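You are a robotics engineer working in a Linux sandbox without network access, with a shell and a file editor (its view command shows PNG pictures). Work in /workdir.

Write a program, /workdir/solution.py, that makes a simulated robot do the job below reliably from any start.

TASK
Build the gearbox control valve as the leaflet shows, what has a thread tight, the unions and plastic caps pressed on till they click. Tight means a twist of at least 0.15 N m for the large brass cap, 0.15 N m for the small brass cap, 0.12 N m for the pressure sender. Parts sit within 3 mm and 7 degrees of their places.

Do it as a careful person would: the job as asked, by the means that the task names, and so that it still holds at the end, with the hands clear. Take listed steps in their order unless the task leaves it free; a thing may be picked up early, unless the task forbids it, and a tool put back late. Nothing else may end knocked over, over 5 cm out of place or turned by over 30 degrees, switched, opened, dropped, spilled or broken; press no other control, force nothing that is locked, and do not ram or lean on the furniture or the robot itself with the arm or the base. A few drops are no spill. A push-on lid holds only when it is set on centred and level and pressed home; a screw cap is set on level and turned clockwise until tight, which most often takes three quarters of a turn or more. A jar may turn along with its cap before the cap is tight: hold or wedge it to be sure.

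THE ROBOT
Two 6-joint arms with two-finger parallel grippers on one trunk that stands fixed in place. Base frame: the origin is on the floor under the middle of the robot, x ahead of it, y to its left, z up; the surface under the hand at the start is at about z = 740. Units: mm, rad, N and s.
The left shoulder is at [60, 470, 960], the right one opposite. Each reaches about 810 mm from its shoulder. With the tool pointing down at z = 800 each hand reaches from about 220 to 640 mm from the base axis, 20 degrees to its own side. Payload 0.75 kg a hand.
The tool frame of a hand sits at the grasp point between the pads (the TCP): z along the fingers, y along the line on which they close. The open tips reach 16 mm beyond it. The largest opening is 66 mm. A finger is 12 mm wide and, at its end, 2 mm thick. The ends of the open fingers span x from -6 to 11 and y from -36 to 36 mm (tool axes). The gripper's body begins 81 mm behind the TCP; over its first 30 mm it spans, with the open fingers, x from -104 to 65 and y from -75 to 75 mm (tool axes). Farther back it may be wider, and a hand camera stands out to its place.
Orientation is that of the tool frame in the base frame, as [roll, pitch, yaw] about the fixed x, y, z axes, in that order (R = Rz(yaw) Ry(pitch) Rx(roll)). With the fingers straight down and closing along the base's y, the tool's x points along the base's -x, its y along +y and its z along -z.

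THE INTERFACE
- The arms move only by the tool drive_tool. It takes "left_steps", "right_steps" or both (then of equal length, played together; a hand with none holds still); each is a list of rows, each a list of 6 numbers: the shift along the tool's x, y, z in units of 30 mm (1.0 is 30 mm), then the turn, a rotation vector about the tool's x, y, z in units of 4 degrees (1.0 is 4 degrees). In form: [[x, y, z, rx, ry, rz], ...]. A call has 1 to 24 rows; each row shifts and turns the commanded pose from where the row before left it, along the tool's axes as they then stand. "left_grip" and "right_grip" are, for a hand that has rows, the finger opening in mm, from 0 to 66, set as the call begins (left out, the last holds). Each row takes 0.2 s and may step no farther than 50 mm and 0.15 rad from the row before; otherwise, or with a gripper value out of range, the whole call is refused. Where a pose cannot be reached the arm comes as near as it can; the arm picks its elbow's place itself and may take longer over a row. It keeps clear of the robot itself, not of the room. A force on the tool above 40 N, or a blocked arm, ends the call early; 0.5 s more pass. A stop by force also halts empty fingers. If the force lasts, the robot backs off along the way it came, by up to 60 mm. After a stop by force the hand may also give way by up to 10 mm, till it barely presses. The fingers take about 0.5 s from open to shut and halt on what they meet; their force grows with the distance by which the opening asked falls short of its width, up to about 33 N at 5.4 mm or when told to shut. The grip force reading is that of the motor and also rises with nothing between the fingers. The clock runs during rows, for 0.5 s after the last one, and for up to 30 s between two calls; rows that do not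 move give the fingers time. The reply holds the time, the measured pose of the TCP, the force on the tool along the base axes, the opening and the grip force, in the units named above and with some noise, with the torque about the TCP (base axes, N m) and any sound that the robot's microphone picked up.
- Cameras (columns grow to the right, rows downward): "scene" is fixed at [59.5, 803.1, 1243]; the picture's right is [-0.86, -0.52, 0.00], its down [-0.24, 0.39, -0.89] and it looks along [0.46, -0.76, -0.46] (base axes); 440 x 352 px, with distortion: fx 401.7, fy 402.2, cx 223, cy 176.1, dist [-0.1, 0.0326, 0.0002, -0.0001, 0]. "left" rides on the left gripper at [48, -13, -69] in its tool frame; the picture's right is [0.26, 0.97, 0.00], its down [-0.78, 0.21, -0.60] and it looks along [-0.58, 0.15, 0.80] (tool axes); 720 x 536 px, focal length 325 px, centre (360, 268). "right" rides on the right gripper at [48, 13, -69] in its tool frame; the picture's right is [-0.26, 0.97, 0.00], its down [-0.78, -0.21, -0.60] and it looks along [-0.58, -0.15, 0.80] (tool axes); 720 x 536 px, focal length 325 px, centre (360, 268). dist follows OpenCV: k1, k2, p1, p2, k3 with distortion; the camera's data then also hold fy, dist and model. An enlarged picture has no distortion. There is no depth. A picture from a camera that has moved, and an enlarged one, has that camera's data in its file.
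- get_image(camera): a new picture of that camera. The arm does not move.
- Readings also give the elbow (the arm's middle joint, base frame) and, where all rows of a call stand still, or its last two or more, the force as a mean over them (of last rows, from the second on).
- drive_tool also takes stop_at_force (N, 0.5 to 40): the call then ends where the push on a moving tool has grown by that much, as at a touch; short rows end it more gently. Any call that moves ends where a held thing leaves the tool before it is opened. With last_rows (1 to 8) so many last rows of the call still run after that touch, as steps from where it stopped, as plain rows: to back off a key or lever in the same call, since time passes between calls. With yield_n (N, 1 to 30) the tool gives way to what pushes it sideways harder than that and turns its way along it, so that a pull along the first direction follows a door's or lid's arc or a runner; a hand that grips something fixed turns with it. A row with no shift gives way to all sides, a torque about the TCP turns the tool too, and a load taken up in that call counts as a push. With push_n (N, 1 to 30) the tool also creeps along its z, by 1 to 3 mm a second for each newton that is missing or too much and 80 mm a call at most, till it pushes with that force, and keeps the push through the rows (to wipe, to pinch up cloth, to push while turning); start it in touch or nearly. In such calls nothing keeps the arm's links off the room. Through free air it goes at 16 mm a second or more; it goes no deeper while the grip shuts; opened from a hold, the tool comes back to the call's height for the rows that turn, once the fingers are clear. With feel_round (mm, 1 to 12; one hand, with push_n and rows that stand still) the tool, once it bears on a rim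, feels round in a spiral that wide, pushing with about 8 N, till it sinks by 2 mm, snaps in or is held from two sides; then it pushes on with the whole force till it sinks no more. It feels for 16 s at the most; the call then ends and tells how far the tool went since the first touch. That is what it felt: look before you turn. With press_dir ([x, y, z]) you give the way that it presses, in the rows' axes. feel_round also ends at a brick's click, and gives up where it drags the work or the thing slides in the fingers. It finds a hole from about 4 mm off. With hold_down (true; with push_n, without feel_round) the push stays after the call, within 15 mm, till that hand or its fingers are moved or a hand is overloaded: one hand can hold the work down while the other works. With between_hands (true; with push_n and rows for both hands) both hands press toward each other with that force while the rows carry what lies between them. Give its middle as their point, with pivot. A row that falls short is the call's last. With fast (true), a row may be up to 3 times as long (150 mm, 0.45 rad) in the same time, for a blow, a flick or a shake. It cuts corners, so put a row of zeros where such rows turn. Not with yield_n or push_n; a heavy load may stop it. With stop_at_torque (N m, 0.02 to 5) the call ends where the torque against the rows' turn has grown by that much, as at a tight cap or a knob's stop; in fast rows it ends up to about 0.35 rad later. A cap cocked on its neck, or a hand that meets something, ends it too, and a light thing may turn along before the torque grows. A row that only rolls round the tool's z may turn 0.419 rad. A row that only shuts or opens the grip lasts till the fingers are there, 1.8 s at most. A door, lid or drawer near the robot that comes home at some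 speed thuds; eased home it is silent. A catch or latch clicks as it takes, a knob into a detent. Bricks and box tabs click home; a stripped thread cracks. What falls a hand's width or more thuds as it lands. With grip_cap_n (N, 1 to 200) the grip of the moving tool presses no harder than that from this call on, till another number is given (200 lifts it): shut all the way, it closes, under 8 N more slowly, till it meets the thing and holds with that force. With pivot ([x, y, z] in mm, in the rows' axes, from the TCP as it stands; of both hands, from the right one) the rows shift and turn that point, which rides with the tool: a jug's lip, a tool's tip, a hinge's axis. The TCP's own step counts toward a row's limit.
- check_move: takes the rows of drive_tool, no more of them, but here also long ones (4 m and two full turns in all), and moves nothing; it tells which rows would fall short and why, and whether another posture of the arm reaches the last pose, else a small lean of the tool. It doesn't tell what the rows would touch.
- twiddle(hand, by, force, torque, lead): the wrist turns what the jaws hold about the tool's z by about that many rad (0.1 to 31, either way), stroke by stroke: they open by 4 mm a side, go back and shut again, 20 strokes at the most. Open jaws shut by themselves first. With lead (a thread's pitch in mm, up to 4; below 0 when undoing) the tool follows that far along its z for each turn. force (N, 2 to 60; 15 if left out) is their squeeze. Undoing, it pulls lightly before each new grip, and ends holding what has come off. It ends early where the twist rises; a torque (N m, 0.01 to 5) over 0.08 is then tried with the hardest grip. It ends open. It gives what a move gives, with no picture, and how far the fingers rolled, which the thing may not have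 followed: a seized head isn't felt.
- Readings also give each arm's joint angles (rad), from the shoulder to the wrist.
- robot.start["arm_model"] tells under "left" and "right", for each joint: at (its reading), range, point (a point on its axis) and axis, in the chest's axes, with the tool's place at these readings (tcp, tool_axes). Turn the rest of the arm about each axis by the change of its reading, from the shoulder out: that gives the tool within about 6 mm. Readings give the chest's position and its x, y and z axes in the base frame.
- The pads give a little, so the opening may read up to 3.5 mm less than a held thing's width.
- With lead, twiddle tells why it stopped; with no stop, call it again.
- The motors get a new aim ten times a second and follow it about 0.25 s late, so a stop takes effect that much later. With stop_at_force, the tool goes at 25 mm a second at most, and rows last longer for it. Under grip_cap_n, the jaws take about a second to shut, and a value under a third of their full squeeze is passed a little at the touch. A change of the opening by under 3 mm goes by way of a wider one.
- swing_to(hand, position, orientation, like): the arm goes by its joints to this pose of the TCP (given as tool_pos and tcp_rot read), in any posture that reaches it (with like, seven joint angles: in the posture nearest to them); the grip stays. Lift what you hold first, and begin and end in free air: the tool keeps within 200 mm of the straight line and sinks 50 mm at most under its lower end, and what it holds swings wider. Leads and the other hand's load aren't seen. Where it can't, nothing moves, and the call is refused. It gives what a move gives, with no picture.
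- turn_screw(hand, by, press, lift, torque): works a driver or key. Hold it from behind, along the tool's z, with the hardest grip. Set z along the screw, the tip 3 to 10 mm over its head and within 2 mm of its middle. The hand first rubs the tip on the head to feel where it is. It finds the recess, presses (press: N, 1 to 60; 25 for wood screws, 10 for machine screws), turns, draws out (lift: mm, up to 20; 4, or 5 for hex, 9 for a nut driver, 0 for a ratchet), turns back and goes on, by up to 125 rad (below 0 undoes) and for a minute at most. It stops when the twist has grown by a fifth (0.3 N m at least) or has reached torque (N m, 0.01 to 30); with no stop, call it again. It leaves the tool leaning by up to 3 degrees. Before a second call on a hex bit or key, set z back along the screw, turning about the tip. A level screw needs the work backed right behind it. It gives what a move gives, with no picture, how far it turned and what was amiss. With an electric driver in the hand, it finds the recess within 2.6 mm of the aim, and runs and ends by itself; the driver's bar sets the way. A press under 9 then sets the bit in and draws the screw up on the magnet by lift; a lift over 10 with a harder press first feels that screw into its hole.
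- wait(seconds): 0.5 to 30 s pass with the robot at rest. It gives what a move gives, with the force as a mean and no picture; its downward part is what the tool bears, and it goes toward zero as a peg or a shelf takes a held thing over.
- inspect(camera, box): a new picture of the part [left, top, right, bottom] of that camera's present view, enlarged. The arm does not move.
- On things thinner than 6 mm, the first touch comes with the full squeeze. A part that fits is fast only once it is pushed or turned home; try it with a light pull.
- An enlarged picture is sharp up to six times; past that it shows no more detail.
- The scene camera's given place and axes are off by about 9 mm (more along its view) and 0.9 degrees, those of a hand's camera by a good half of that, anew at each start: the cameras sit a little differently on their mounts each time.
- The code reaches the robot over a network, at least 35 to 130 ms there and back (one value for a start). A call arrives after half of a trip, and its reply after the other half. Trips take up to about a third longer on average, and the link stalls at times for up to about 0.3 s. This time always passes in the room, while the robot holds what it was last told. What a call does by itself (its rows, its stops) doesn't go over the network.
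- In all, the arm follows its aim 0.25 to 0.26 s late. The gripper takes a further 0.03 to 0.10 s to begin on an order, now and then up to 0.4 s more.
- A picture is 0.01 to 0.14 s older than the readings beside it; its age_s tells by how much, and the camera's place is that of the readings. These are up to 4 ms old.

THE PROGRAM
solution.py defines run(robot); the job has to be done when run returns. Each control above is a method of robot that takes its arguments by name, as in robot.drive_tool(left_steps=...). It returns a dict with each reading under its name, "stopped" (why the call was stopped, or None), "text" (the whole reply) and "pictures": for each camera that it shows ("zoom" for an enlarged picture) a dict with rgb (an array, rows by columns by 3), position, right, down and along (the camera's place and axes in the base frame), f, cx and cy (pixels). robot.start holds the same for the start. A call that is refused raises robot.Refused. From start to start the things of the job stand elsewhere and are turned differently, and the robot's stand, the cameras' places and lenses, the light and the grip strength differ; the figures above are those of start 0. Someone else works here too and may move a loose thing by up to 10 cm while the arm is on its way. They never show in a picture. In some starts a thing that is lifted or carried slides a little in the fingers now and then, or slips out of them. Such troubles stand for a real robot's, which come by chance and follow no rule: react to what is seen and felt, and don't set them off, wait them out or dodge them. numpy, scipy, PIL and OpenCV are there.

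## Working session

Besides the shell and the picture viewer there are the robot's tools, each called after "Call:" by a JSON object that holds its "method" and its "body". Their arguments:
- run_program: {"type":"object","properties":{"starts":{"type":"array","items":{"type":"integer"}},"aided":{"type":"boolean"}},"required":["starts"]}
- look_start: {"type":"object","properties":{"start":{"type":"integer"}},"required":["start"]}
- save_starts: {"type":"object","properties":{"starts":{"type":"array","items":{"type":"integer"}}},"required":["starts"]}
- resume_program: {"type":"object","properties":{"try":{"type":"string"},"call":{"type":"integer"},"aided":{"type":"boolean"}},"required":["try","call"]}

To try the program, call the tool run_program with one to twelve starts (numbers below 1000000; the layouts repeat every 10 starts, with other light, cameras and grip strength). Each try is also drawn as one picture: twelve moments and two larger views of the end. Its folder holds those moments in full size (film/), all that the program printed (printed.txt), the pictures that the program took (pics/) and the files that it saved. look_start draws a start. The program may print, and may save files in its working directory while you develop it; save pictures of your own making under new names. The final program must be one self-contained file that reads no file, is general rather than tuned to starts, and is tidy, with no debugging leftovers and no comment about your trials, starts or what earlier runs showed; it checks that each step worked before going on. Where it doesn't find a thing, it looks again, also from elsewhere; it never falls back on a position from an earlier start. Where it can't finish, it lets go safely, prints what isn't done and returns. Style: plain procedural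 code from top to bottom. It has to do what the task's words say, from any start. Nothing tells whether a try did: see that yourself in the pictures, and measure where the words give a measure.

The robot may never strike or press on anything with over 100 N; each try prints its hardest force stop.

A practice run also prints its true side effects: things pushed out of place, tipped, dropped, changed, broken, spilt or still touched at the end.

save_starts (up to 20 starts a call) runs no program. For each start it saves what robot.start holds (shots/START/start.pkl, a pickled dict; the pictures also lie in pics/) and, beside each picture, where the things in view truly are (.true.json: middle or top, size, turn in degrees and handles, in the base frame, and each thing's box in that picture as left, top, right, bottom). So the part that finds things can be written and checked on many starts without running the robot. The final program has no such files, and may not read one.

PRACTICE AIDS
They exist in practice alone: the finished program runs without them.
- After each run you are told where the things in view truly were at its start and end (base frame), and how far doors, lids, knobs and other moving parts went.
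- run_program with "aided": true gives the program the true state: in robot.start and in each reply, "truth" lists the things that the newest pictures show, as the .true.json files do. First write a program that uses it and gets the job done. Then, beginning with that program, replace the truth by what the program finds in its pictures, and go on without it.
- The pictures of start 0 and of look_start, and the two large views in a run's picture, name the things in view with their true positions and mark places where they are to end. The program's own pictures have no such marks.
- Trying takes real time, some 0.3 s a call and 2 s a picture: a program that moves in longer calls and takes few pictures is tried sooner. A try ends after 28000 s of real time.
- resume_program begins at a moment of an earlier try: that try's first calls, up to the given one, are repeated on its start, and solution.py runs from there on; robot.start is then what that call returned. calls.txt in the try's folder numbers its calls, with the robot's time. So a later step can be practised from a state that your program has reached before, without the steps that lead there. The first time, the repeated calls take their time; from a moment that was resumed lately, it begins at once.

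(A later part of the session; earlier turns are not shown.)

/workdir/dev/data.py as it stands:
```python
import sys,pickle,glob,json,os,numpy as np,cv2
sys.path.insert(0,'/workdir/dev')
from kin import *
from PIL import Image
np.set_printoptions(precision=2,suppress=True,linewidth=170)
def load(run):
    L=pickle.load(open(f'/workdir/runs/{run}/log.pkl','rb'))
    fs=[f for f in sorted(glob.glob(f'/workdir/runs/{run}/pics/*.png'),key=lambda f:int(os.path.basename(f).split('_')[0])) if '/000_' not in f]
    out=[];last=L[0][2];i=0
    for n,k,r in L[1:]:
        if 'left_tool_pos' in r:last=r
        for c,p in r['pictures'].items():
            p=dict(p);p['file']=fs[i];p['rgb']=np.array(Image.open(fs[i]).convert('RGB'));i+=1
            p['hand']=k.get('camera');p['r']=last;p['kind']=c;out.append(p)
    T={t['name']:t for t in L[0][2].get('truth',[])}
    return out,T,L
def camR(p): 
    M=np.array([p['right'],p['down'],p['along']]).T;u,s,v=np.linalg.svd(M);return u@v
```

```bash
cd /workdir && cat src/30_survey.py src/50_handle.py
```

```text
# ---------------------------------------------------------------- survey and calibration

CLEAR_Z = 875.0
PARK = {"left": (np.array([330.0, 300.0, 900.0]), leaning(-25, 0)), "right": (np.array([330.0, -300.0, 900.0]), leaning(25, 0))}
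SEARCH_POSES = {  # TCP, yaw, lean
    ("left", "block"): [((400, 170, 980), -15, 27), ((420, 120, 940), -25, 25), ((380, 200, 930), -25, 20), ((440, 160, 960), -5, 25)],
    ("left", "left board"): [((380, 330, 1000), -5, 22), ((420, 380, 960), -10, 10), ((400, 300, 940), 15, 15)],
    ("right", "right board"): [((380, -200, 1000), 10, 22), ((420, -240, 960), 25, 15), ((400, -160, 940), 5, 20)],
    ("right", "block"): [((380, -60, 960), 40, 30), ((410, -40, 920), 35, 32), ((360, -20, 930), 30, 30)]}
CALIBRATION_VIEWS = {  # fixture, yaw off the arm's bearing, lean, distance of the camera
    "left": [("block", 35, 30, 190), ("block", -20, 15, 190), ("block", 10, 35, 150), ("block", 30, 10, 160), ("block", -10, 30, 170),
             ("left board", -25, 25, 210), ("left board", 25, 5, 220), ("left board", 0, 35, 200)],
    "right": [("block", -25, 35, 210), ("block", 10, 35, 230), ("right board", -30, 30, 210), ("right board", 25, 10, 210),
              ("right board", -10, 5, 230), ("right board", 15, 35, 190)]}


def viewing_pose(hand, target, yaw, lean, distance):
    """A pose within reach that shows the target above the fingertips."""
    ray = np.array([-0.33, 0.09 if hand == "left" else -0.09, 0.94])
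    choices = []
    for other_lean in range(0, 42, 2):
        for farther in range(0, 200, 20):
            R = leaning(bearing(hand, target) + yaw, other_lean)
            p = target - R @ (ARM[hand]["mount"][0] + ray * (distance + farther))
            p[2] = max(p[2], CLEAR_Z)
            choices.append((1000 * max(awkwardness(hand, p, R), 0) + abs(other_lean - lean) + farther / 2, (p, R)))
    return min(choices, key=lambda choice: choice[0])[1]


def find_fingers(robot, hand):
    for shift in ((0, 0, -50), (-30, 30, -30), (0, -60, -40)):
        views = []
        for opening in (30, 66):
            travel(robot, hand, (PARK[hand][0] + shift, PARK[hand][1]), grip=opening, rest=4)
            views.append(make_view(hand, robot.get_image(camera=hand)["pictures"][hand]))
        pose, share, _, information = fit_fingers(views)
        if share > 0.8:
            ARM[hand]["fingers"] = pose, weight_of(information, [0.1, 0.05, 0.1, 0.004, 0.002, 0.002])
            ARM[hand]["table colour"] = np.median(views[0]["rgb"][10:120].reshape(-1, 3), 0)
            return
    raise Trouble(f"the {hand} camera does not show its fingers")


def find_fixture(robot, hand, name):
    for p, yaw, lean in SEARCH_POSES[hand, name]:
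        travel(robot, hand, (np.array(p, float), leaning(yaw, lean)), rest=2)
        if sight_fixture(look(robot, hand), name, loose=True):
            calibrate()
            return
    raise Trouble(f"the {hand} camera does not find the {name}")


def survey(robot):
    for hand in ("right", "left"):
        find_fingers(robot, hand)
    calibrate()
    for hand in HANDS:
        find_fixture(robot, hand, hand + " board")
        find_fixture(robot, hand, "block")
        found = 0
        for name, yaw, lean, distance in CALIBRATION_VIEWS[hand]:
            travel(robot, hand, viewing_pose(hand, FIXTURES[name][:3], yaw, lean, distance), CLEAR_Z, rest=2)
            view = look(robot, hand)
            if sight_fixture(view, name) or sight_fixture(view, name, loose=True):
                found += 1
                calibrate()
        if found < 3:
            raise Trouble(f"the {hand} arm could not be calibrated")
        travel(robot, hand, PARK[hand])


# ---------------------------------------------------------------- handling

PAD = np.array([2.5, 0.0, 11.0])
TIP_CORNERS = np.array([[8.55, 0.0, 16.0], [-1.6, 0.0, 16.0]])
MOST_LEAN = 40
PLACES = {}  # pose and floor height of the parts that stand elsewhere than in their slots


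def yaw_of(R):
    return np.degrees(np.arctan2(R[1, 0], R[0, 0]))


def grip_pose(name, foot, yaw, lean):
    R = leaning(yaw, lean)
    return foot + PARTS[name]["grip"][0] * UP - R @ PAD, R


def carrying_height(name):
    return max(CLEAR_Z, 850 + PARTS[name]["grip"][0])


def hold_still(robot, hand, rows, **options):
    return drive(robot, hand, [[0.0] * 6] * rows, **options)


def grip_strain(hand, name, foot, yaw, lean, sweep=0):
    """The awkwardness of holding a part at a place, above and beyond it, and of turning it either way by sweep."""
    beyond = arm_axes(hand, foot) @ [8, 0, 25]
    poses = [grip_pose(name, foot + shift, yaw + turn, lean) for shift, turn in ((beyond, 0), (0, -sweep), (0, 0), (0, sweep))]
    return max([0] + [awkwardness(hand, *pose) for pose in poses])


def grip_yaws(hand, name, pose):
    """The yaws in which the fingers can close on a part, the easiest first."""
    straight, period = bearing(hand, pose[0]), PARTS[name].get("period")
    if name == "lever":
        return yaw_of(pose[1]) + 90 + np.array([0, -10, 10, -20, 20])
    if period is None:
        return straight + np.array([0, -10, 10, -20, 20, -30, 30, -45, 45, -60, 60])
    first = (yaw_of(pose[1]) - straight + period / 2) % period - period / 2
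    return straight + np.array(sorted(first + period * np.arange(-1, 2), key=abs))


def plan_grip(hand, name, source, target, sweep=0):
    """How a hand can take a part and bring it to a target pose: the strain, the least lean, the yaws at both ends."""
    plans = []
    for lean in range(8, MOST_LEAN + 1, 2):
        takings = [(grip_strain(hand, name, source[0], yaw, lean), yaw) for yaw in grip_yaws(hand, name, source)]
        if name == "lever":
            turn = yaw_of(source[1].T @ target[1])
            plans += [(strain + grip_strain(hand, name, target[0], yaw + turn, lean), lean, yaw, yaw + turn) for strain, yaw in takings]
        else:
            yaws = bearing(hand, target[0]) + np.array([0, -10, 10, -20, 20, -30, 30])
            settings = [(grip_strain(hand, name, target[0], yaw, lean, sweep), yaw) for yaw in yaws]
            taking, setting = (min(choices, key=lambda choice: choice[0]) for choices in (takings, settings))
            plans.append((taking[0] + setting[0], lean, taking[1], setting[1]))
        if min(plan[0] for plan in plans) == 0:
            break
    return min(plans, key=lambda plan: plan[:2])


def part_shot(view, name, above):
    return view, camera_pose(view), lambda eye: part_edges(name, eye, above)


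def locate(view, name, pose, above):
    """Finds an upright part within some millimetres of a pose. Returns its pose and how well it matches."""
    camera = camera_pose(view)
    shifts = np.mgrid[-12:12.1:0.6, -12:12.1:0.6, 0:1].reshape(3, -1).T
    scores = edge_scores(view, relative(camera, pose), part_edges(name, relative(pose, camera)[0], above), shifts)
    fits = [fit_edges([part_shot(view, name, above)], nudged(pose, np.r_[shift, 0, 0, 0]), [2, 2, 0.5, 0.005, 0.005, 0.1], (3, 2, 2))
            for shift in best_shifts(scores, shifts, 1.5, 3)]
    return max(fits, key=lambda fit: fit[2])[:2]


def holds(hand, name):
    return -4.5 < ARM[hand]["width"] - PARTS[name]["grip"][1] < 1.8


def find_in_hand(view, name):
    """Finds the part between the fingers, also if it has slid or tipped there. Returns its pose in the tool's frame."""
    hand = view["hand"]
    held, camera = ARM[hand]["held"], camera_mount(hand)
    shots = [(view, camera, lambda eye: part_edges(name, eye))]
    best = fit_edges(shots, held, [1, 1, 1, 0.01, 0.01, 0.05], (5, 3, 2))
    slides = np.mgrid[-8:8.1:0.8, 0:1, -6:14.1:0.8].reshape(3, -1).T
    guesses = []
    for tip in np.radians(np.arange(-24, 25, 4)):
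        pose = PAD + rot_y(tip) @ (held[0] - PAD), rot_y(tip) @ held[1]
        scores = edge_scores(view, relative(camera, pose), part_edges(name, relative(pose, camera)[0]), slides @ pose[1])
        guesses.append((scores.max(), (pose[0] + slides[scores.argmax()], pose[1])))
    fits = [fit_edges(shots, pose, [1, 1, 1, 0.03, 0.03, 0.05], (5, 3, 2)) for _, pose in sorted(guesses, key=lambda guess: -guess[0])[:3]]
    slid = max(fits, key=lambda fit: fit[2])
    say('  in hand', dd(held, best[0]), round(best[1], 2), best[2], 'slid', dd(held, slid[0]), round(slid[1], 2), slid[2]) #DEV
    if slid[2] > 1.15 * best[2] + 5:
        best = slid
    if not holds(hand, name) or best[1] < 0.25:
        raise Trouble(f"the {name} is not seen between the fingers")
    ARM[hand]["held"] = best[0]
    return best[0]


def take(robot, hand, name, pose, floor, yaw, lean):
    """Picks up an upright part that stands about at a pose, sunk into a floor of that height or on it."""
    (height, width), above = PARTS[name]["grip"], floor - pose[0][2] - 0.5
    travel(robot, hand, raised(grip_pose(name, pose[0], yaw, lean), 35), CLEAR_Z, grip=width + 18, rest=2)
    far = look(robot, hand)
    seen, share = locate(far, name, pose, above)
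    say('  seen', dd(pose, seen), round(share, 2), truth(robot, name)) #DEV
    if share < 0.4:
        raise Trouble(f"the {name} is not where it was")
    if "period" in PARTS[name] or name == "lever":
        yaw += yaw_of(pose[1].T @ seen[1])
    grip = grip_pose(name, seen[0], yaw, lean)
    move(robot, hand, raised(grip, 18), step=9)
    move(robot, hand, raised(grip, 8), step=5)
    first = seen #DEV
    shots = [part_shot(view, name, above) for view in (far, look(robot, hand))]
    seen, share = fit_edges(shots, seen, [2, 2, 1.5, 0.003, 0.003, 0.1], (5, 3, 2))[:2]
    say('  seen twice', dd(first, seen), round(share, 2)) #DEV
    lower(robot, hand, PAD, seen[0] + height * UP, beyond=-0.8)
    hold_still(robot, hand, 4, grip=0)
    state(robot, hand, '  shut', grip_pose(name, seen[0], yaw, lean)) #DEV
    if not holds(hand, name):
        hold_still(robot, hand, 3, grip=width + 14)
        raise Trouble(f"the fingers did not close well on the {name}")
    held = ARM[hand]["held"] = relative(true_pose(hand), seen)
    held[0][1] -= (held[0] + height * held[1][:, 2])[1]
    if not lift(robot, hand, held[0], above + 4):
        let_go(robot, hand, name)
        raise Trouble(f"the {name} does not come up")


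def holding_pose(held, foot, yaw):
    """The tool's pose that brings the held part upright with its foot at a place."""
    axis = held[1][:, 2]
    R = leaning(yaw, np.degrees(np.arctan2(-axis[0], -axis[2])))
    R = rot(np.cross(R @ axis, UP)) @ R
    return foot - R @ held[0], R


def let_go(robot, hand, name):
    bear(robot, hand, ARM[hand]["held"][0], true_pose(hand), 0)
    hold_still(robot, hand, 3, grip=PARTS[name]["grip"][1] + 12)
    ARM[hand]["held"] = None


def stand_on_table(robot, hand, name, foot, yaw):
    travel(robot, hand, holding_pose(ARM[hand]["held"], foot + 22 * UP, yaw), carrying_height(name), rest=2)
    held = find_in_hand(look(robot, hand), name)
    say('  carried', truth(robot, name)) #DEV
    move(robot, hand, holding_pose(held, foot + 8 * UP, yaw), step=7)
    lower(robot, hand, held[0], foot - 8 * UP)
    p, R = compose(true_pose(hand), held)
    say('  stood', p - foot, ARM[hand]['force']) #DEV
    PLACES[name] = (np.r_[p[:2], TABLE_Z], rot_z(np.radians(yaw_of(R)))), TABLE_Z
    let_go(robot, hand, name)
    move(robot, hand, raised(true_pose(hand), 24), step=6)
```

```bash
cd /workdir && cat src/60_mount.py dev/devlib.py dev/e13.py
```

```text
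# ---------------------------------------------------------------- mounting
# Heights are those of a part's foot above the block's top: where it meets its port, and where it ends.

MOUNTS = {  # port, meets, ends, how; in the leaflet's order
    "piston": ("large", 8, -36, "drop"), "ball": ("small", 6, -28, "drop"),
    "yellow spring": ("large", 8, -14, "drop"), "green spring": ("small", 8, -14, "drop"),
    "large brass cap": ("large", 8, 0, "screw"), "small brass cap": ("small", 8, 0, "screw"),
    "pressure sender": ("sender", 0, -8, "screw"), "strainer": ("in", 0, -40, "drop"),
    "inlet union": ("in", 0, -10, "click"), "outlet union": ("out", 0, -10, "click"),
    "yellow dust cap": ("in", 24, 9, "click"), "blue dust cap": ("out", 24, 9, "click"),
    "spool": ("spool", 0, -32, "set"), "lever": ("spool", 29, 5, "set"), "black cap": ("spool", 29, 17, "click")}
MOUNTED = []
THREAD_TURN, THREAD_PITCH = 1440, 1.5  # degrees from the start of a thread to its seat; mm
APPROACH_SLOPE = 0.7  # coming down toward the shoulder, all joints keep sliding one way and the arm is at its most exact
TRIAL_OFFSETS = ((0.4, 0), (0.4, 0), (1.8, 0), (0.6, 1.2), (0.6, -1.2), (-1, 0), (3, 0), (1.5, 2.2), (1.5, -2.2))
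TABLE_SPOTS = [np.array([330.0, y, TABLE_Z]) for y in range(-40, -221, -30)]


def mount_pose(name, height=None, block=None):
    port, _, end, _ = MOUNTS[name]
    place = np.array([*PORTS[port][:2], end if height is None else height], float)
    return compose(fixture_pose("block") if block is None else block, (place, np.eye(3)))


def rim_height(name):
    return PORTS[MOUNTS[name][0]][2]


def stands_out(name):
    return MOUNTS[name][2] + part_height(name) > 10


def find_block(view, others):
    """The block's pose as this picture shows it. others are (name, pose) of parts that hide it, besides the mounted ones."""
    free = covered(view, others + [(name, mount_pose(name)) for name in MOUNTED if stands_out(name)])
    camera, block = camera_pose(view), fixture_pose("block")
    shots = [(free, camera, block_edges)]
    fits = [fit_edges(shots, block, [1, 1, 1, 0.005, 0.005, 0.01], (5, 3, 2))]
    if fits[0][1] < 0.75:
        shifts = np.mgrid[-16:16.1:0.8, -16:16.1:0.8, 0:1].reshape(3, -1).T
        for turn in np.radians(np.arange(-6, 7, 2)):
            pose = nudged(block, np.array([0, 0, 0, 0, 0, turn]))
            scores = edge_scores(free, relative(camera, pose), block_edges(relative(pose, camera)[0]), shifts)
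            guess = nudged(pose, np.r_[shifts[scores.argmax()], 0, 0, 0])
            fits.append(fit_edges(shots, guess, [2, 2, 1, 0.005, 0.005, 0.03], (7, 5, 3, 2)))
    pose, share, count, _ = max(fits, key=lambda fit: fit[2])
    say('  block seen', dd(block, pose), round(share, 2), count, len(fits)) #DEV
    if share < 0.6 or count < 30:
        raise Trouble("the block is not where it was")
    FIXTURES["block"] = np.r_[pose[0][:2], block[0][2], np.radians(yaw_of(pose[1]))]
    return pose


def sweep_of(name):
    """How far the hand turns either way in a screwing stroke, in degrees. Only a round head may do with less than 30."""
    if MOUNTS[name][3] != "screw":
        return 0
    foot = mount_pose(name)[0]
    return 30 if "period" in PARTS[name] or grip_strain("left", name, foot, bearing("left", foot), MOST_LEAN - 4, 30) == 0 else 18


def whereabouts(name):
    return PLACES.get(name, (slot_pose(name), TABLE_Z + BOARD_HEIGHT))


def hand_over(robot, name, target):
    """The right hand stands a part on the table where the left one can take it."""
    source, floor = whereabouts(name)
    plans = []
    for foot in TABLE_SPOTS:
        spot = foot, rot_z(np.radians(bearing("left", foot)))
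        right, left = plan_grip("right", name, source, spot), plan_grip("left", name, spot, target, sweep_of(name))
        plans.append((right[0] + left[0], left[1] + right[1] / 10, right, foot))
    _, _, (_, lean, taking, setting), foot = min(plans, key=lambda plan: plan[:2])
    say('  right plan', foot, lean, round(taking), round(setting)) #DEV
    travel(robot, "left", PARK["left"], CLEAR_Z)
    take(robot, "right", name, source, floor, taking, lean)
    stand_on_table(robot, "right", name, foot, setting)
    travel(robot, "right", PARK["right"], CLEAR_Z)


def fetch(robot, name):
    """Gets a part into the left hand, the only one that reaches all ports. Returns the yaw in which to mount it."""
    target = mount_pose(name, max(MOUNTS[name][2], -10))
    if PARTS[name]["slot"][0] == "right board" and name not in PLACES:
        hand_over(robot, name, target)
    source, floor = whereabouts(name)
    strain, lean, taking, setting = plan_grip("left", name, source, target, sweep_of(name))
    say('  left plan', round(strain, 2), lean, round(taking), round(setting), sweep_of(name)) #DEV
    take(robot, "left", name, source, floor, taking, lean)
    return setting


def deepest(name, held):
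    """The least height of the held part's foot at which the fingertips stay clear of the port's rim."""
    return rim_height(name) + 1.5 - ((TIP_CORNERS - held[0]) @ held[1][:, 2]).min()


def enter(robot, name, yaw):
    """Brings the held part into its port or over its stem, trying round it till it goes.
    Returns the place where the part met the port, and the tool's yaw."""
    _, meets, _, how = MOUNTS[name]
    first = meets + (12 if name.endswith("brass cap") else 0)  # a brass cap first has to pass over its spring
    axes = arm_axes("left", mount_pose(name)[0])
    slant = axes @ [APPROACH_SLOPE, 0, 1]
    for attempt, (out, across) in enumerate(TRIAL_OFFSETS):
        above = holding_pose(ARM["left"]["held"], mount_pose(name, first)[0] + 16 * slant, yaw)
        travel(robot, "left", above, 0 if attempt else carrying_height(name), rest=2)
        view = look(robot, "left")
        held = find_in_hand(view, name)
        say('  carried', truth(robot, name), 'stretch', round(stretch('left', *above))) #DEV
        block = find_block(view, [(name, compose(true_pose("left"), held))])
        mouth = mount_pose(name, meets, block)[0]
        if name == "lever":
            yaw += yaw_of(held[1].T @ holding_pose(held, mouth, yaw)[1].T @ block[1])
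        aim = mouth + axes @ [out, across, first - meets]
        move(robot, "left", holding_pose(held, aim + 8 * slant, yaw), step=5)
        lower(robot, "left", held[0], aim, APPROACH_SLOPE, beyond=0.5)
        at = axes.T @ (place_of("left", held[0]) - mouth) #DEV
        depth = min(4, meets - deepest(name, held)) if how == "drop" else 4
        left = sink(robot, "left", held[0], holding_pose(held, mouth + axes @ [out - 0.4, across, -depth], yaw), 4)
        say('  enter from', at, 'to', axes.T @ (place_of("left", held[0]) - mouth), round(depth, 1)) #DEV
        if left < (3.2 if how == "screw" else 2) or not lift(robot, "left", held[0], first - meets + 3):
            return mouth, yaw
    raise Trouble(f"the {name} does not go in")


def slide_down(robot, name, mouth, yaw):
    """Takes a part that has entered down as far as the fingers can go, and lets go. A catch is left for the fingertips."""
    _, meets, end, how = MOUNTS[name]
    held = ARM["left"]["held"]
    height = {"drop": max(end, deepest(name, held) + 1.5), "click": end + 4, "set": end - 1}[how]
    foot = np.r_[place_of("left", held[0])[:2], mouth[2] + height - meets]
    left = sink(robot, "left", held[0], holding_pose(held, foot, yaw), 4)
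    say('  slid, left', round(left, 1), np.degrees(compose(true_pose('left'), held)[1][:2, 2])) #DEV
    let_go(robot, "left", name)


def twist(robot, centre, start, angles, force=0.0, **options):
    """Turns the tool clockwise from a start pose about the upright axis through centre. Returns the twist felt."""
    turns = [rot_z(-np.radians(angle)) for angle in angles]
    path = [joints_for("left", centre + R @ (start[0] - centre), R @ start[1]) for R in turns]
    reply = follow(robot, "left", path, press=(start[1].T @ (centre - start[0]), force), rest=0, **options)
    if reply["stopped"]:
        raise Trouble(f"the hand was stopped while screwing: {reply['stopped']}")
    return ARM["left"]["torque"][2]


def screw_in(robot, name, mouth, yaw):
    """Turns the part in stroke by stroke, and in small steps near its seat, till it is tight: the twist rises well
    above that of the free thread, or stays high while the fingers slip on a round head."""
    held, sweep, width = ARM["left"]["held"], sweep_of(name), PARTS[name]["grip"][1]
    centre = np.r_[mouth[:2], place_of("left", held[0])[2]]
    loose = [twist(robot, centre, true_pose("left"), np.linspace(0, sweep, 6)[1:], 3)]
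    centre[2] = place_of("left", held[0])[2]
    bear(robot, "left", held[0], true_pose("left"), -3)
    say('  pull', (place_of('left', held[0]) - centre).round(1), round(centre[2] - mouth[2], 1), ARM['left']['force'][2]) #DEV
    if place_of("left", held[0])[2] > centre[2] + 2.2:
        raise Trouble(f"the thread of the {name} does not take")
    ARM["left"]["held"] = None
    MOUNTED.append(name)
    turned, careful_from, firm = sweep, THREAD_TURN - 60, []
    while turned < THREAD_TURN + 500:
        ready = holding_pose(held, centre, yaw + sweep)
        twist(robot, centre, ready, np.r_[[2 * sweep] * 2, np.linspace(2 * sweep, 0, sweep // 4 + 2)], grip=width + 12)
        p, R = true_pose("left")
        start = p + R[:, 1] * (R[:, 1] @ (centre - p)), R
        quick = np.clip(careful_from - turned, 0, 2 * sweep)
        felt = twist(robot, centre, start, np.r_[0, 0, np.linspace(0, quick, int(quick / 7.6) + 2)], grip=0)
        trace('stroke', turned, 'Tz', felt, 'at start', arm_axes('left', centre).T @ (p + R @ held[0] - centre), 'end', arm_axes('left', centre).T @ (place_of('left', held[0]) - centre), ARM['left']['width'], ARM['left']['force']) #DEV
        if not holds("left", name):
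            say('  poor grip', ARM['left']['width']) #DEV
        if felt - np.median(loose) > 0.25:
            careful_from = turned
        elif quick:
            loose.append(felt)
        for angle in np.arange(quick + 4, 2 * sweep + 1, 4):
            firm.append(twist(robot, centre, start, [angle]) - np.median(loose))
            if turned + angle > THREAD_TURN - 25 and firm[-1] > 0.36 or len(firm) > 40 and np.mean(firm[-22:]) > 0.13:
                say('  tight at', turned + angle, 'loose', np.median(loose), np.array(firm)) #DEV
                ARM["left"]["held"] = held
                let_go(robot, "left", name)
                return
        turned += 2 * sweep
        centre[2] -= THREAD_PITCH * 2 * sweep / 360 * (turned < THREAD_TURN)
    say('  not tight', np.median(loose), np.array(firm)) #DEV
    hold_still(robot, "left", 3, grip=width + 12)
    raise Trouble(f"the {name} does not get tight")


def inspect_seat(robot, name):
    """Looks at a part from above. Returns the block's pose and how far the part stands above its end."""
    move(robot, "left", raised(true_pose("left"), 28), step=7, rest=2)
    view = look(robot, "left")
    block = find_block(view, [])
    camera, pose = camera_pose(view), mount_pose(name, block=block)
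    shifts = np.outer(np.arange(-16, 60, 0.5), UP)
    low = rim_height(name) - MOUNTS[name][2] + 0.5 if stands_out(name) else part_height(name) - 8
    scores = edge_scores(view, relative(camera, pose), part_edges(name, relative(pose, camera)[0], low), shifts)
    say('  seat', shifts[scores.argmax()][2], scores.max().round(2), 'at end', scores[28:37].max().round(2), truth(robot, name)) #DEV
    return block, shifts[scores.argmax()][2]


def press_top(robot, name, block, force):
    """Presses on a mounted part with the shut fingertips till it clicks, with that force at most."""
    top, R = mount_pose(name, MOUNTS[name][2] + part_height(name), block)[0], true_pose("left")[1]
    tip = TIP_CORNERS[0] - [1, 0, 0]
    pose = top - R @ tip, R
    move(robot, "left", raised(pose, 18), step=9, grip=0)
    move(robot, "left", raised(pose, 10), step=4)
    lower(robot, "left", tip, top, beyond=-1)
    left = sink(robot, "left", tip, raised(pose, -6), force)
    say('  pressed', arm_axes('left', top).T @ (place_of('left', tip) - top), ARM['left']['force'], SOUNDS[-2:]) #DEV
    move(robot, "left", raised(true_pose("left"), 10), step=5)


def mount(robot, name):
    how, heard = MOUNTS[name][3], clicks()
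    mouth, yaw = enter(robot, name, fetch(robot, name))
    if how == "screw":
        screw_in(robot, name, mouth, yaw)
    else:
        slide_down(robot, name, mouth, yaw)
        MOUNTED.append(name)
    block, height = inspect_seat(robot, name)
    for force in (12, 18, 24) if how == "click" else ():
        if clicks() <= heard:
            press_top(robot, name, block, force)
    if how == "click" and clicks() <= heard:
        raise Trouble(f"the {name} does not click")


# ---- development only
import copy, pickle, time as _time, os
np.set_printoptions(precision=2, suppress=True, linewidth=200)
_LOG = open("dev.txt", "w")
_TRACE = open("trace.txt", "w")
def trace(*a):
    print('   ', *a, file=_TRACE, flush=True)
def say(*a):
    print(*a, file=_LOG, flush=True); print(*a, file=_TRACE, flush=True)
KNOWN = ('time', 'tool_pos', 'tcp_rot', 'wrist_force', 'mean force', 'wrist_torque', '_width', 'grasp_force', 'joint angles', '_elbow', 'chest', 'allow a turn', 'stops so far')
class Log:
    def __init__(s, robot):
        s.r = robot; s.log = [('start', {}, s.strip(robot.start))]; s.start = robot.start; s.Refused = robot.Refused; s.last = robot.start; s.truth = {}; s.n = 0; s.anchor = {}; s.part = ''
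        s.tr(robot.start)
    def tr(s, r):
        for t in r.get('truth', []):
            o = s.anchor.get(t['name'])
            if o is None or t['name'] == TN.get(s.part, s.part): s.anchor[t['name']] = t
            elif np.linalg.norm(np.subtract(o['centre'], t['centre'])) > 2.5 or abs(o.get('tilt', 0) - t.get('tilt', 0)) > 3:
                say('MOVED call', s.n, t['name'], o['centre'], o.get('yaw'), o.get('tilt'), '->', t['centre'], t.get('yaw'), t.get('tilt')); s.anchor[t['name']] = t
            s.truth[t['name']] = t
    def strip(s, r):
        d = dict(r); d['pictures'] = {k: {a: b for a, b in v.items() if a != 'rgb'} for k, v in r.get('pictures', {}).items()}; return d
    def __getattr__(s, n):
        def f(**k):
            r = getattr(s.r, n)(**k); s.n += 1
            d = s.strip(r); d['_arm'] = {h: {a: copy.deepcopy(ARM[h][a]) for a in ('errors', 'command', 'heading', 'q')} for h in ARM}
            s.log.append((n, k, d)); s.tr(r)
            if 'left_tool_pos' in r:
                s.last = r
                x = [l for l in r['text'].split('\n') if l.strip() and not any(k in l for k in KNOWN)]
                if x: say('   call', s.n, n, x)
            return r
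        return f
    def save(s): pickle.dump(s.log, open('log.pkl', 'wb'))
STATE = ('ARM', 'FIXTURES', 'SIGHTINGS', 'PLACES', 'MOUNTED', 'SOUNDS')
def checkpoint(robot, name):
    say('CHECKPOINT', name, 'call', robot.n, 'time', robot.last['time'])
    pickle.dump({k: globals()[k] for k in STATE if k in globals()}, open(f'ck_{name}.pkl', 'wb'))
def restore(path):
    for k, v in pickle.load(open(path, 'rb')).items():
        if k not in globals(): continue
        g = globals()[k]; g.clear(); (g.extend if isinstance(g, list) else g.update)(v)
def run(robot):
    robot = Log(robot)
    try: main(robot)
    except Exception:
        import traceback; say(traceback.format_exc()); print('EXCEPTION, see dev.txt')
    finally: robot.save()
TN = {'piston': 'bronze piston', 'ball': 'steel ball', 'strainer': 'oil strainer', 'inlet union': 'brass inlet union', 'outlet union': 'steel outlet union', 'spool': 'selector spool', 'lever': 'red selector lever', 'black cap': 'black lever cap'}
def truth(robot, name):
    t = robot.truth.get(TN.get(name, name))
    if not t: return None
    b = robot.truth['valve block']; c = rot_z(np.radians(b['yaw'])).T @ (np.array(t['centre']) - b['centre'])
    return f"truth {name} c {t['centre']} inblock {c[:2].round(1)} z {t.get('foot_top_z')} yaw {t.get('yaw')} tilt {t.get('tilt')}"
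def dd(a, b):
    d = difference(a, b); return np.r_[d[:3], np.degrees(d[3:])]
def state(robot, hand, tag='', ref=None):
    r = robot.last; p, R = true_pose(hand)
    say(tag, 't', r['time'], 'p', p if ref is None else p - ref[0], '' if ref is None else np.degrees(rot_vector(R @ ref[1].T)), 'F', r.get(hand + '_mean force', r[hand + '_wrist_force']), 'T', r[hand + '_wrist_torque'], 'w', r[hand + '_width'], r[hand + '_grasp_force'], r['stopped'] or '')
def snap(view, pose, edges, fname, k=2):
    from PIL import Image
    im = cv2.resize((255 * (view['rgb'] / 255)**.7).astype('u1'), None, fx=k, fy=k, interpolation=cv2.INTER_CUBIC)
    for u in outline(view, pose, edges)[1]: cv2.circle(im, tuple(((u + .5) * k * 16 - 8).astype(int).tolist()), 14, (255, 0, 255), -1, cv2.LINE_AA, 4)
    Image.fromarray(im[::-1, ::-1]).save(fname)
def zoom_at(robot, hand, point, size=170):
    """enlarged picture round a tool-frame point"""
    v = {'f': robot.start['pictures'][hand]['f'] if hand in robot.start['pictures'] else 325, 'centre': np.array([360, 268])}
    u = project(v, relative(camera_mount(hand), (np.zeros(3), np.eye(3))), point[None])[0][0]
    x, y = int(np.clip(u[0], size * .67, 720 - size * .67)), int(np.clip(u[1], size / 2, 536 - size / 2))
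    return robot.inspect(camera=hand, box=[int(x - size * .67), int(y - size / 2), int(x + size * .67), int(y + size / 2)])
def lags(hand):
    return ((ARM[hand]['q'] - inverse(hand, *ARM[hand]['command'])) * 1000).round(0)
import traceback
def main(robot):
    begin_arms(robot.start); survey(robot); checkpoint(robot, 'survey')
    for name in MOUNTS:
        robot.part = name
        for attempt in range(2):
            say('==', name, robot.n, robot.last['time'], 'cpu', round(_time.process_time()), 'wall', round(_time.time() - T0))
            try:
                mount(robot, name); break
            except Trouble as e:
                robot.get_image(camera='scene'); look(robot, 'left'); look(robot, 'right')
                say('TROUBLE', e, truth(robot, name), [ARM[h]['width'] for h in HANDS])
                try:
                    if name in MOUNTED:
                        hold_still(robot, 'left', 3, grip=50); break
                    for h in HANDS:
                        if ARM[h]['held'] is not None and holds(h, name):
                            stand_on_table(robot, h, name, TABLE_SPOTS[0], bearing(h, TABLE_SPOTS[0]))
                        ARM[h]['held'] = None
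                        travel(robot, h, PARK[h], CLEAR_Z)
                    robot.get_image(camera='scene')
                    t = robot.truth[TN.get(name, name)]; say('  now', truth(robot, name))
                    for h in HANDS:
                        c = np.array(t['centre'], float)
                        if (c[1] > 0) == (h == 'left'):
                            for yaw, lean, dist in ((0, 20, 220), (25, 10, 150)):
                                travel(robot, h, viewing_pose(h, c, yaw, lean, dist), CLEAR_Z, rest=2); look(robot, h)
                            travel(robot, h, PARK[h], CLEAR_Z)
                    if t['tilt'] > 10: break
                    z = t['foot_top_z'][0]
                    if abs(z - 740) < 2 or PARTS[name]['slot'][0] == 'left board':
                        p = np.r_[t['centre'][:2], z]; R = rot_z(np.radians(t['yaw']))
                        if name == 'lever': p = p + R @ [0, 28, 0]
                        PLACES[name] = (p, R), 740 if abs(z - 740) < 2 else 758
                    else:
                        b = FIXTURES['right board']; b[3] = np.radians(t['yaw']); b[:2] += np.array(t['centre'][:2]) - slot_pose(name)[0][:2]
                except Trouble as e:
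                    say('TROUBLE again', e); break
        robot.get_image(camera='scene'); say('  done', truth(robot, name))
        checkpoint(robot, name.replace(' ', '_'))
    travel(robot, 'left', PARK['left'], CLEAR_Z)
    say('END', MOUNTED, clicks(), SOUNDS, robot.last['time'], 'cpu', round(_time.process_time()), 'wall', round(_time.time() - T0))
T0 = _time.time()
```

```bash
cd /workdir && cat dev/off.py dev/raw.py; ls runs | tail -20; ls dev
```

```text
# offline harness: exec the sources
import glob,sys,pickle,numpy as np
from PIL import Image
exec(''.join(open(f).read() for f in sorted(glob.glob('/workdir/src/[1-8]*.py'))))
from data import load
np.set_printoptions(precision=2,suppress=True,linewidth=170)
def view_of(p,mask=True):
    note_readings(p['r']);v=make_view(p['hand'],p)
    if mask:v['hidden']=finger_mask(v)
    return v
def overlay(v,pose,edges,k=2,mask=False,crop=None,gamma=1):
    im=cv2.resize((255*(v['rgb']/255)**gamma).astype('u1'),None,fx=k,fy=k,interpolation=cv2.INTER_CUBIC)
    if mask:
        cs=cv2.findContours(cv2.resize(v['hidden'].astype('u1'),None,fx=k,fy=k),cv2.RETR_LIST,cv2.CHAIN_APPROX_NONE)[0];cv2.drawContours(im,cs,-1,(0,255,255),1)
    px=outline(v,pose,edges)[1]
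    for u in px:cv2.circle(im,tuple(((u+.5)*k*16-8).astype(int).tolist()),16,(255,0,255),-1,cv2.LINE_AA,4)
    if crop:
        c=((px.min(0)+px.max(0))/2*k if len(px) else np.array([360,268])*k).astype(int)
        im=cv2.copyMakeBorder(im,crop,crop,crop,crop,cv2.BORDER_CONSTANT)[c[1]+crop//2:c[1]+crop//2+crop,c[0]+crop//2:c[0]+crop//2+crop].copy()
    return im
def grid(ims,cols,f='/workdir/m.png',sc=1):
    ims=list(ims)+[0*ims[0]]*(-len(ims)%cols)
    im=np.vstack([np.hstack(ims[i:i+cols]) for i in range(0,len(ims),cols)])
    Image.fromarray(cv2.resize(im,None,fx=sc,fy=sc,interpolation=cv2.INTER_AREA)).save(f)
say=print
def trace(*a): pass
def dd(a, b):
    d = difference(a, b); return np.r_[d[:3], np.degrees(d[3:])]
def restore(path):
    for k, v in pickle.load(open(path, 'rb')).items():
        g = globals()[k]; g.clear(); (g.extend if isinstance(g, list) else g.update)(v)
import sys; sys.path.insert(0,'/workdir/dev')
from off import *
run=sys.argv[1]; h=sys.argv[4] if len(sys.argv)>4 else 'left'
L=pickle.load(open(f'/workdir/runs/{run}/log.pkl','rb'));np.set_printoptions(precision=1)
for i in range(int(sys.argv[2]),int(sys.argv[3])):
    n,k,r=L[i]
    if h+'_tool_pos' not in r: print(i,n);continue
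    q=np.array(r[h+'_joint angles'])[[0,1,3,4,5,6]]*JOINT_SIGN[h];c=r['_arm'][h]['command'];qc=inverse(h,*c)
    print(i,r['time'],len(k.get(h+'_steps',[])),r[h+'_tool_pos'],'cmd',c[0],'q',(q*1000).round(),'lag',((q-qc)*1000).round(),'F',r[h+'_wrist_force'],r.get('heard') or '',r['stopped'] or '', round(stretch(h,*c)))
014_start8
015_start8
016_start8
017_start8
018_start8
019_start8
020_start0
020_start4
020_start5
020_start8
021_start10
021_start11
021_start12
021_start13
021_start14
021_start15
021_start16
021_start17
021_start18
021_start19
an1.py
an10.py
an11.py
an12.py
an13.py
an14.py
an2.py
an3.py
an4.py
an5.py
an6.py
an7.py
an8.py
an9.py
ba1.pkl
ba1.py
ba2.pkl
ba2.py
chk.py
data.py
devlib.py
e1.py
e10.py
e11.py
e12.py
e13.py
e2.py
e3.py
e4.py
e5.py
e6.py
e7.py
e8.py
e9.py
edge.py
fing1.py
fing2.py
fk.py
kin.py
lib0.py
off.py
prof1.py
prof2.py
raw.py
reach.py
reach2.py
rect.py
t1.py
t2.py
zoom.pkl
```

```bash
cd /workdir && cat dev/data.py; cat dev/an14.py; cat dev/an13.py; for s in 13 17 18 19; do echo "--- $s"; sed 's/truth [a-z ]* c /T /' runs/021_start$s/dev.txt | cut -c1-200 | head -48; done
```

```text
import sys,pickle,glob,json,os,numpy as np,cv2
sys.path.insert(0,'/workdir/dev')
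from kin import *
from PIL import Image
np.set_printoptions(precision=2,suppress=True,linewidth=170)
def load(run):
    L=pickle.load(open(f'/workdir/runs/{run}/log.pkl','rb'))
    fs=[f for f in sorted(glob.glob(f'/workdir/runs/{run}/pics/*.png'),key=lambda f:int(os.path.basename(f).split('_')[0])) if '/000_' not in f]
    out=[];last=L[0][2];i=0
    for n,k,r in L[1:]:
        if 'left_tool_pos' in r:last=r
        for c,p in r['pictures'].items():
            p=dict(p);p['file']=fs[i];p['rgb']=np.array(Image.open(fs[i]).convert('RGB'));i+=1
            p['hand']=k.get('camera');p['r']=last;p['kind']=c;out.append(p)
    T={t['name']:t for t in L[0][2].get('truth',[])}
    return out,T,L
def camR(p): 
    M=np.array([p['right'],p['down'],p['along']]).T;u,s,v=np.linalg.svd(M);return u@v
import sys; sys.path.insert(0,'/workdir/dev')
from off import *
import glob
for run in ('021_start13','021_start17','021_start18','021_start19','020_start0','020_start4','020_start8'):
    L=pickle.load(open(f'/workdir/runs/{run}/log.pkl','rb')); restore(f'/workdir/runs/{run}/ck_survey.pkl')
    for h in HANDS:
        M=[];M2=[];last=None
        for n,k,r in L:
            if 'left_tool_pos' in r: last=r
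            if h in r['pictures']:
                p=r['pictures'][h]; note_readings(last)
                m=relative(forward(h,ARM[h]['q']),(p['position'],camera_axes(p))); M.append(np.r_[m[0],1000*rot_vector(m[1].T@ARM[h]['mount'][1])])
                m=relative((np.array(last[h+'_tool_pos']),Rotation.from_euler('xyz',last[h+'_tcp_rot']).as_matrix()),(p['position'],camera_axes(p))); M2.append(m[0])
        M=np.array(M); print(run,h,len(M),'used',ARM[h]['mount'][0],'start',M[0],'mean',M[1:].mean(0),'sd',M[1:].std(0)[:4], 'by read pose',np.mean(M2[1:],0),np.std(M2[1:],0))
import sys; sys.path.insert(0,'/workdir/dev')
from off import *
for s in (18,19):
    run=f'021_start{s}'; P,T,L=load(run); restore(f'/workdir/runs/{run}/ck_survey.pkl')
    V=[p for p in P if p['kind']=='left']
    print({k:V[-1][k] for k in ('position','right','along')})
    for p in V[-12:]:
        note_readings(p['r']); q0=ARM['left']['q'].copy(); c=compose(forward('left',q0),ARM['left']['mount']); A=arm_axes('left',c[0])
        i=[i for i,(n,k,r) in enumerate(L) if r is p['r']][0]
        rest=sum(1 for row in L[i][1]['left_steps'] if not any(row))
        print(i,'rest',rest,'dt %.2f'%(float(str(L[i+1][2].get('taken','0')).split()[0])-p['r']['time']) if 0 else L[i+1][2].get('taken'),p['r']['time'],'pos',A.T@(p['position']-c[0]),'rot mrad',A.T@rot_vector(camera_axes(p)@c[1].T)*1000)
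--- 13
CHECKPOINT survey call 46 time 135.2
== piston 46 135.2 cpu 59 wall 329
  left plan 0 8 -20 -38 0
  seen [-1.62  1.07 -0.42  0.16  0.08  5.25] 0.71 T [568.0, 294.0, 769.0] inblock [-176.4  106.9] z [758.0, 780.0] yaw -110.0 tilt 0
  seen twice [ 0.07  0.4  -0.49  0.04  0.04 -0.4 ] 0.69
  shut t 147.8 p [ 1.71 -0.48  0.14] [-0.36 -0.41  0.17] F [1.83, -0.8, 7.43] T [0.19, 0.25, 0.01] w 18.7 27.2 
  in hand [-0.19  0.34  0.01  0.23 -0.17 -0.  ] 0.86 142 slid [-0.16  0.31  0.08  0.31 -0.27 -0.  ] 0.86 142
  carried T [518.0, 125.0, 832.0] inblock [-17.3  31.1] z [821.0, 843.0] yaw -128.0 tilt 0 stretch 553
  block seen [-0.41  0.35 -0.41  0.14 -0.17  0.09] 0.95 172 1
  enter from [-1.27 -0.13 -0.34] to [ 0.19 -0.61 -4.69] 4
  slid, left 0.2 [-0.05 -0.1 ]
  block seen [-0.14 -0.29 -0.3   0.13 -0.23 -0.06] 0.93 143 1
  seat 25.0 0.66 at end 0.25 T [507.0, 132.0, 770.0] inblock [-26.   21.3] z [759.0, 781.0] yaw -128.0 tilt 0
  done T [507.0, 132.0, 770.0] inblock [-26.   21.3] z [759.0, 781.0] yaw -128.0 tilt 0
CHECKPOINT piston call 75 time 167.7
== ball 75 167.7 cpu 61 wall 393
  left plan 0 10 -19 -41 0
--- 17
CHECKPOINT survey call 46 time 130.7
== piston 46 130.7 cpu 56 wall 282
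  left plan 0 26 -21 -38 0
  seen [-0.21  2.66 -0.61  0.26 -0.01 -0.77] 0.81 T [632.0, 254.0, 769.0] inblock [-217.    56.4] z [758.0, 780.0] yaw -84.0 tilt 0
  seen twice [-0.15 -0.53  0.68  0.12  0.03 -1.09] 0.79
  shut t 144.7 p [ 1.99 -0.8  -0.5 ] [-0.36 -0.31 -0.15] F [-0.67, -0.19, 3.52] T [0.12, 0.22, 0.01] w 18.4 33.2 
  in hand [ 0.28  0.9  -0.25 -0.08 -0.3  -0.01] 0.8 121 slid [ 0.33  0.97 -0.16  0.34 -0.77  0.02] 0.85 130
  carried T [582.0, 66.0, 830.0] inblock [-23.8  33. ] z [819.0, 841.0] yaw -101.0 tilt 0 stretch 584
  block seen [-0.03  0.16 -0.2   0.03 -0.03 -0.03] 0.97 145 1
  enter from [ 0.04 -0.41 -0.89] to [ 0.48 -0.46 -4.82] 4
  slid, left 0.3 [-0.54  0.15]
  block seen [ 0.21  0.1  -0.48  0.01 -0.02  0.02] 0.98 164 1
  seat 23.5 0.45 at end 0.09 T [572.0, 70.0, 770.0] inblock [-26.4  22.5] z [759.0, 781.0] yaw -101.0 tilt 0
  done T [572.0, 70.0, 770.0] inblock [-26.4  22.5] z [759.0, 781.0] yaw -101.0 tilt 0
CHECKPOINT piston call 77 time 165.7
== ball 77 165.7 cpu 58 wall 345
  left plan 0 34 -57 -41 0
  seen [ 1.    2.37 -0.38 -0.   -0.    3.63] 0.98 T [501.0, 240.0, 772.0] inblock [-184.9  -71.4] z [765.0, 779.0] yaw -84.0 tilt 0
  seen twice [-0.7  -0.46  0.79 -0.   -0.    8.37] 0.89
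  shut t 178.9 p [ 1.83 -2.57  0.25] [-0.31 -0.53 -0.05] F [-3.0, 1.88, 4.95] T [0.04, 0.06, -0.14] w 12.3 33.0 
  in hand [ 1.41  0.7   1.03 -0.03  0.06  0.  ] 0.75 18 slid [  4.7    1.49   0.64   3.97 -15.53  -0.09] 1.0 23
  carried T [574.0, 10.0, 821.0] inblock [32.7 32.9] z [812.0, 829.0] yaw -68.0 tilt 10 stretch 585
  block seen [-0.04  0.35 -0.06  0.1  -0.03 -0.01] 0.95 122 1
  enter from [0.32 0.23 1.9 ] to [0.32 0.23 1.9 ] -2.3
  slid, left -1.9 [-1.06  0.56]
  block seen [-0.04 -0.18 -0.31  0.11 -0.01  0.03] 0.98 127 1
  seat 26.5 0.41 at end 0.05 T [566.0, 16.0, 774.0] inblock [27.9 24.1] z [765.0, 783.0] yaw -68.0 tilt 21
  done T [566.0, 16.0, 774.0] inblock [27.9 24.1] z [765.0, 783.0] yaw -68.0 tilt 21
CHECKPOINT ball call 105 time 198.3
== yellow spring 105 198.3 cpu 59 wall 406
  left plan 0 26 -17 -37 0
  seen [-1.41  1.23 -0.09 -0.   -0.1   3.15] 0.81 T [559.0, 313.0, 761.0] inblock [-265.2  -24.1] z [744.0, 778.0] yaw -86.0 tilt 0
  seen twice [ 0.   -0.13  0.18  0.01 -0.05  2.23] 0.75
  shut t 210.9 p [ 1.09 -0.74  0.59] [-0.01 -0.46  0.43] F [-1.44, 1.2, 2.47] T [0.03, 0.19, 0.01] w 17.7 32.9 
  in hand [ 0.7   2.1  -1.38  0.39 -0.15 -0.03] 0.69 84 slid [ 0.74  2.21 -1.43  0.56 -0.16  0.01] 0.7 85
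  carried T [580.0, 67.0, 834.0] inblock [-24.5  30.9] z [816.0, 851.0] yaw -107.0 tilt 1 stretch 583
  block seen [-0.11 -0.32 -0.14  0.02 -0.05 -0.06] 0.98 143 1
  enter from [ 0.36 -0.7  -0.22] to [ 1.6   0.13 -3.58] 4
  slid, left 0.6 [ 0.52 -0.23]
  block seen [ 0.25  0.1  -0.35 -0.04 -0.05 -0.01] 0.99 129 1
  seat 1.0 0.6 at end 0.6 T [572.0, 70.0, 798.0] inblock [-26.4  22.5] z [781.0, 815.0] yaw -111.0 tilt 0
  done T [572.0, 70.0, 798.0] inblock [-26.4  22.5] z [781.0, 815.0] yaw -111.0 tilt 0
CHECKPOINT yellow_spring call 142 time 239.6
== green spring 142 239.6 cpu 60 wall 474
  left plan 0 34 -44 -41 0
  seen [-1.81  1.11 -0.16  0.08  0.12 -6.1 ] 0.69 T [565.0, 248.0, 761.0] inblock [-201.7   -9.2] z [744.0, 778.0] yaw -83.0 tilt 0
  seen twice [ 0.44  0.52 -0.5   0.03  0.03  2.85] 0.67
  shut t 250.8 p [-0.73 -0.39  0.68] [-0.14 -0.08 -0.17] F [-2.22, -0.34, 2.58] T [0.05, -0.06, 0.01] w 11.8 33.1 
--- 18
CHECKPOINT survey call 46 time 129.7
== piston 46 129.7 cpu 56 wall 318
  left plan 0 26 -18 -34 0
  seen [ 0.49  3.1  -0.43  0.29  0.13 -2.54] 0.83 T [572.0, 307.0, 769.0] inblock [-212.1  -51.4] z [758.0, 780.0] yaw -92.0 tilt 0
  seen twice [-0.02 -0.29  0.45  0.14  0.08 -1.72] 0.83
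  shut t 140.4 p [ 1.51 -0.93  0.89] [-0.06 -0.22 -0.05] F [1.32, -0.27, 2.95] T [0.11, 0.15, 0.03] w 18.4 32.5 
  in hand [ 0.36  0.33  0.02  0.95 -0.05 -0.09] 0.27 42 slid [ 0.52  3.27 -0.86  0.97 -0.79  0.02] 0.88 136
  carried T [619.0, 102.0, 830.0] inblock [-19.8  33.8] z [819.0, 842.0] yaw -107.0 tilt 0 stretch 585
  block seen [ 0.12 -0.2  -0.05  0.09 -0.02 -0.06] 0.95 134 1
  enter from [ 0.23  0.27 -0.91] to [ 1.09  0.51 -1.47] 4
  in hand [-0.    0.   -0.03 -0.09  0.03  0.  ] 0.86 134 slid [-0.02 -0.02 -0.13 -0.56  0.18  0.02] 0.86 133
  carried T [616.0, 105.0, 831.0] inblock [-22.2  30.3] z [820.0, 843.0] yaw -107.0 tilt 1 stretch 586
  block seen [-0.14  0.24 -0.14  0.08 -0.02 -0.01] 0.97 141 1
  enter from [-0.56  0.67 -0.43] to [ 1.31  0.49 -1.88] 4
  in hand [-0.01  0.01 -0.01 -0.01  0.02 -0.  ] 0.85 132 slid [ 0.03  0.34 -0.14  0.53 -0.1  -0.02] 0.87 136
  carried T [616.0, 105.0, 831.0] inblock [-22.2  30.3] z [820.0, 842.0] yaw -107.0 tilt 1 stretch 586
  block seen [ 0.22 -0.22 -0.21  0.07 -0.02 -0.01] 0.96 142 1
  enter from [ 0.53 -0.09 -0.83] to [ 1.7   0.79 -3.92] 4
  slid, left 0.3 [-0.53  0.43]
  block seen [-0.21  0.34 -0.2   0.11 -0.    0.01] 0.97 176 1
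  seat 23.0 0.42 at end 0.09 T [609.0, 110.0, 770.0] inblock [-25.8  22.5] z [759.0, 781.0] yaw -106.0 tilt 0
  done T [609.0, 110.0, 770.0] inblock [-25.8  22.5] z [759.0, 781.0] yaw -106.0 tilt 0
CHECKPOINT piston call 103 time 190.9
== ball 103 190.9 cpu 60 wall 440
  left plan 0 32 -53 -38 0
  seen [ 1.27  2.42 -0.58 -0.   -0.    1.51] 0.96 T [440.0, 311.0, 772.0] inblock [-190.8 -181.8] z [765.0, 779.0] yaw -92.0 tilt 0
--- 19
CHECKPOINT survey call 46 time 137.2
== piston 46 137.2 cpu 61 wall 333
  left plan 0 14 -18 -32 0
  seen [ 0.07  1.7  -0.34  0.19  0.04 -4.28] 0.83 T [592.0, 302.0, 769.0] inblock [-181.    56.3] z [758.0, 780.0] yaw -85.0 tilt 0
  seen twice [-0.12 -0.45  0.88  0.12 -0.08  2.08] 0.82
  shut t 148.1 p [ 1.52 -0.3   0.09] [-0.06 -0.13  0.08] F [1.08, 0.4, 5.32] T [0.08, 0.24, -0.02] w 18.4 31.7 
  in hand [ 0.23 -0.46  1.28  0.64 -0.56 -0.03] 0.43 70 slid [ 0.57  2.11 -0.77  0.26  0.   -0.01] 0.86 136
  carried T [595.0, 136.0, 826.0] inblock [-17.   30.4] z [814.0, 837.0] yaw -99.0 tilt 0 stretch 587
  block seen [ 0.1  -0.4   0.07  0.02 -0.17 -0.11] 0.94 145 1
  enter from [-0.48  0.54  0.41] to [-0.07  0.14 -0.09] 4
  in hand [ 0.05  0.13 -0.15  0.02 -0.06  0.  ] 0.87 138 slid [ 0.06  0.25 -0.4  -0.23  0.1  -0.03] 0.89 141
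  carried T [593.0, 139.0, 833.0] inblock [-20.3  29. ] z [822.0, 844.0] yaw -99.0 tilt 0 stretch 586
  block seen [-0.21  0.01 -0.23 -0.02 -0.18 -0.04] 0.94 166 1
  enter from [-1.63 -0.13  0.62] to [ 2.07  0.48 -1.14] 4
  in hand [-0.11 -0.2   0.04 -0.75  0.33  0.  ] 0.84 133 slid [-0.17 -0.27 -0.09 -1.3   0.66 -0.02] 0.86 137
  carried T [593.0, 139.0, 831.0] inblock [-20.3  29. ] z [820.0, 843.0] yaw -100.0 tilt 2 stretch 586
  block seen [-0.1  -0.08  0.11 -0.02 -0.18  0.03] 0.92 156 1
  enter from [ 0.59 -0.39 -0.22] to [ 2.13  0.25 -4.73] 4
  slid, left 0.2 [-0.9   0.53]
  block seen [ 0.03  0.35  0.2   0.06 -0.21 -0.01] 0.97 149 1
  seat 24.5 0.49 at end 0.23 T [585.0, 144.0, 770.0] inblock [-26.6  22. ] z [759.0, 781.0] yaw -101.0 tilt 0
  done T [585.0, 144.0, 770.0] inblock [-26.6  22. ] z [759.0, 781.0] yaw -101.0 tilt 0
CHECKPOINT piston call 116 time 208.9
== ball 116 208.9 cpu 65 wall 472
  left plan 0 24 -55 -36 0
  seen [-0.02  1.43 -0.28 -0.01 -0.01  6.55] 1.0 T [461.0, 290.0, 772.0] inblock [-191.9  -74.8] z [765.0, 779.0] yaw -85.0 tilt 0
  seen twice [ 0.36  0.1  -0.28 -0.   -0.    5.39] 0.98
  shut t 222.4 p [ 1.74 -0.88  0.17] [-0.4  -0.51 -0.57] F [-3.07, 0.78, 5.97] T [0.05, 0.08, -0.1] w 12.6 32.3 
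  in hand [ 0.25 -0.41 -0.01  0.02  0.01  0.  ] 0.39 9 slid [-0.52  0.03  1.03 -7.58 23.05  0.1 ] 1.0 24
  carried T [603.0, 85.0, 824.0] inblock [34.6 29.4] z [817.0, 831.0] yaw -65.0 tilt 1 stretch 585
  block seen [ 0.39  0.06  0.31  0.05 -0.1   0.07] 0.93 137 1
  enter from [-0.37 -0.45  3.02] to [-0.37 -0.45  3.02] -2.5
  slid, left -1.0 [-0.92  0.54]
  block seen [-0.03  0.78 -0.26  0.15 -0.22  0.11] 0.9 130 1
  seat 31.0 0.23 at end 0.03 T [595.0, 91.0, 774.0] inblock [27.3 22.6] z [766.0, 782.0] yaw -62.0 tilt 10
  done T [595.0, 91.0, 774.0] inblock [27.3 22.6] z [766.0, 782.0] yaw -62.0 tilt 10
CHECKPOINT ball call 145 time 242.7
== yellow spring 145 242.7 cpu 66 wall 529
  left plan 0 16 -14 -32 0
```

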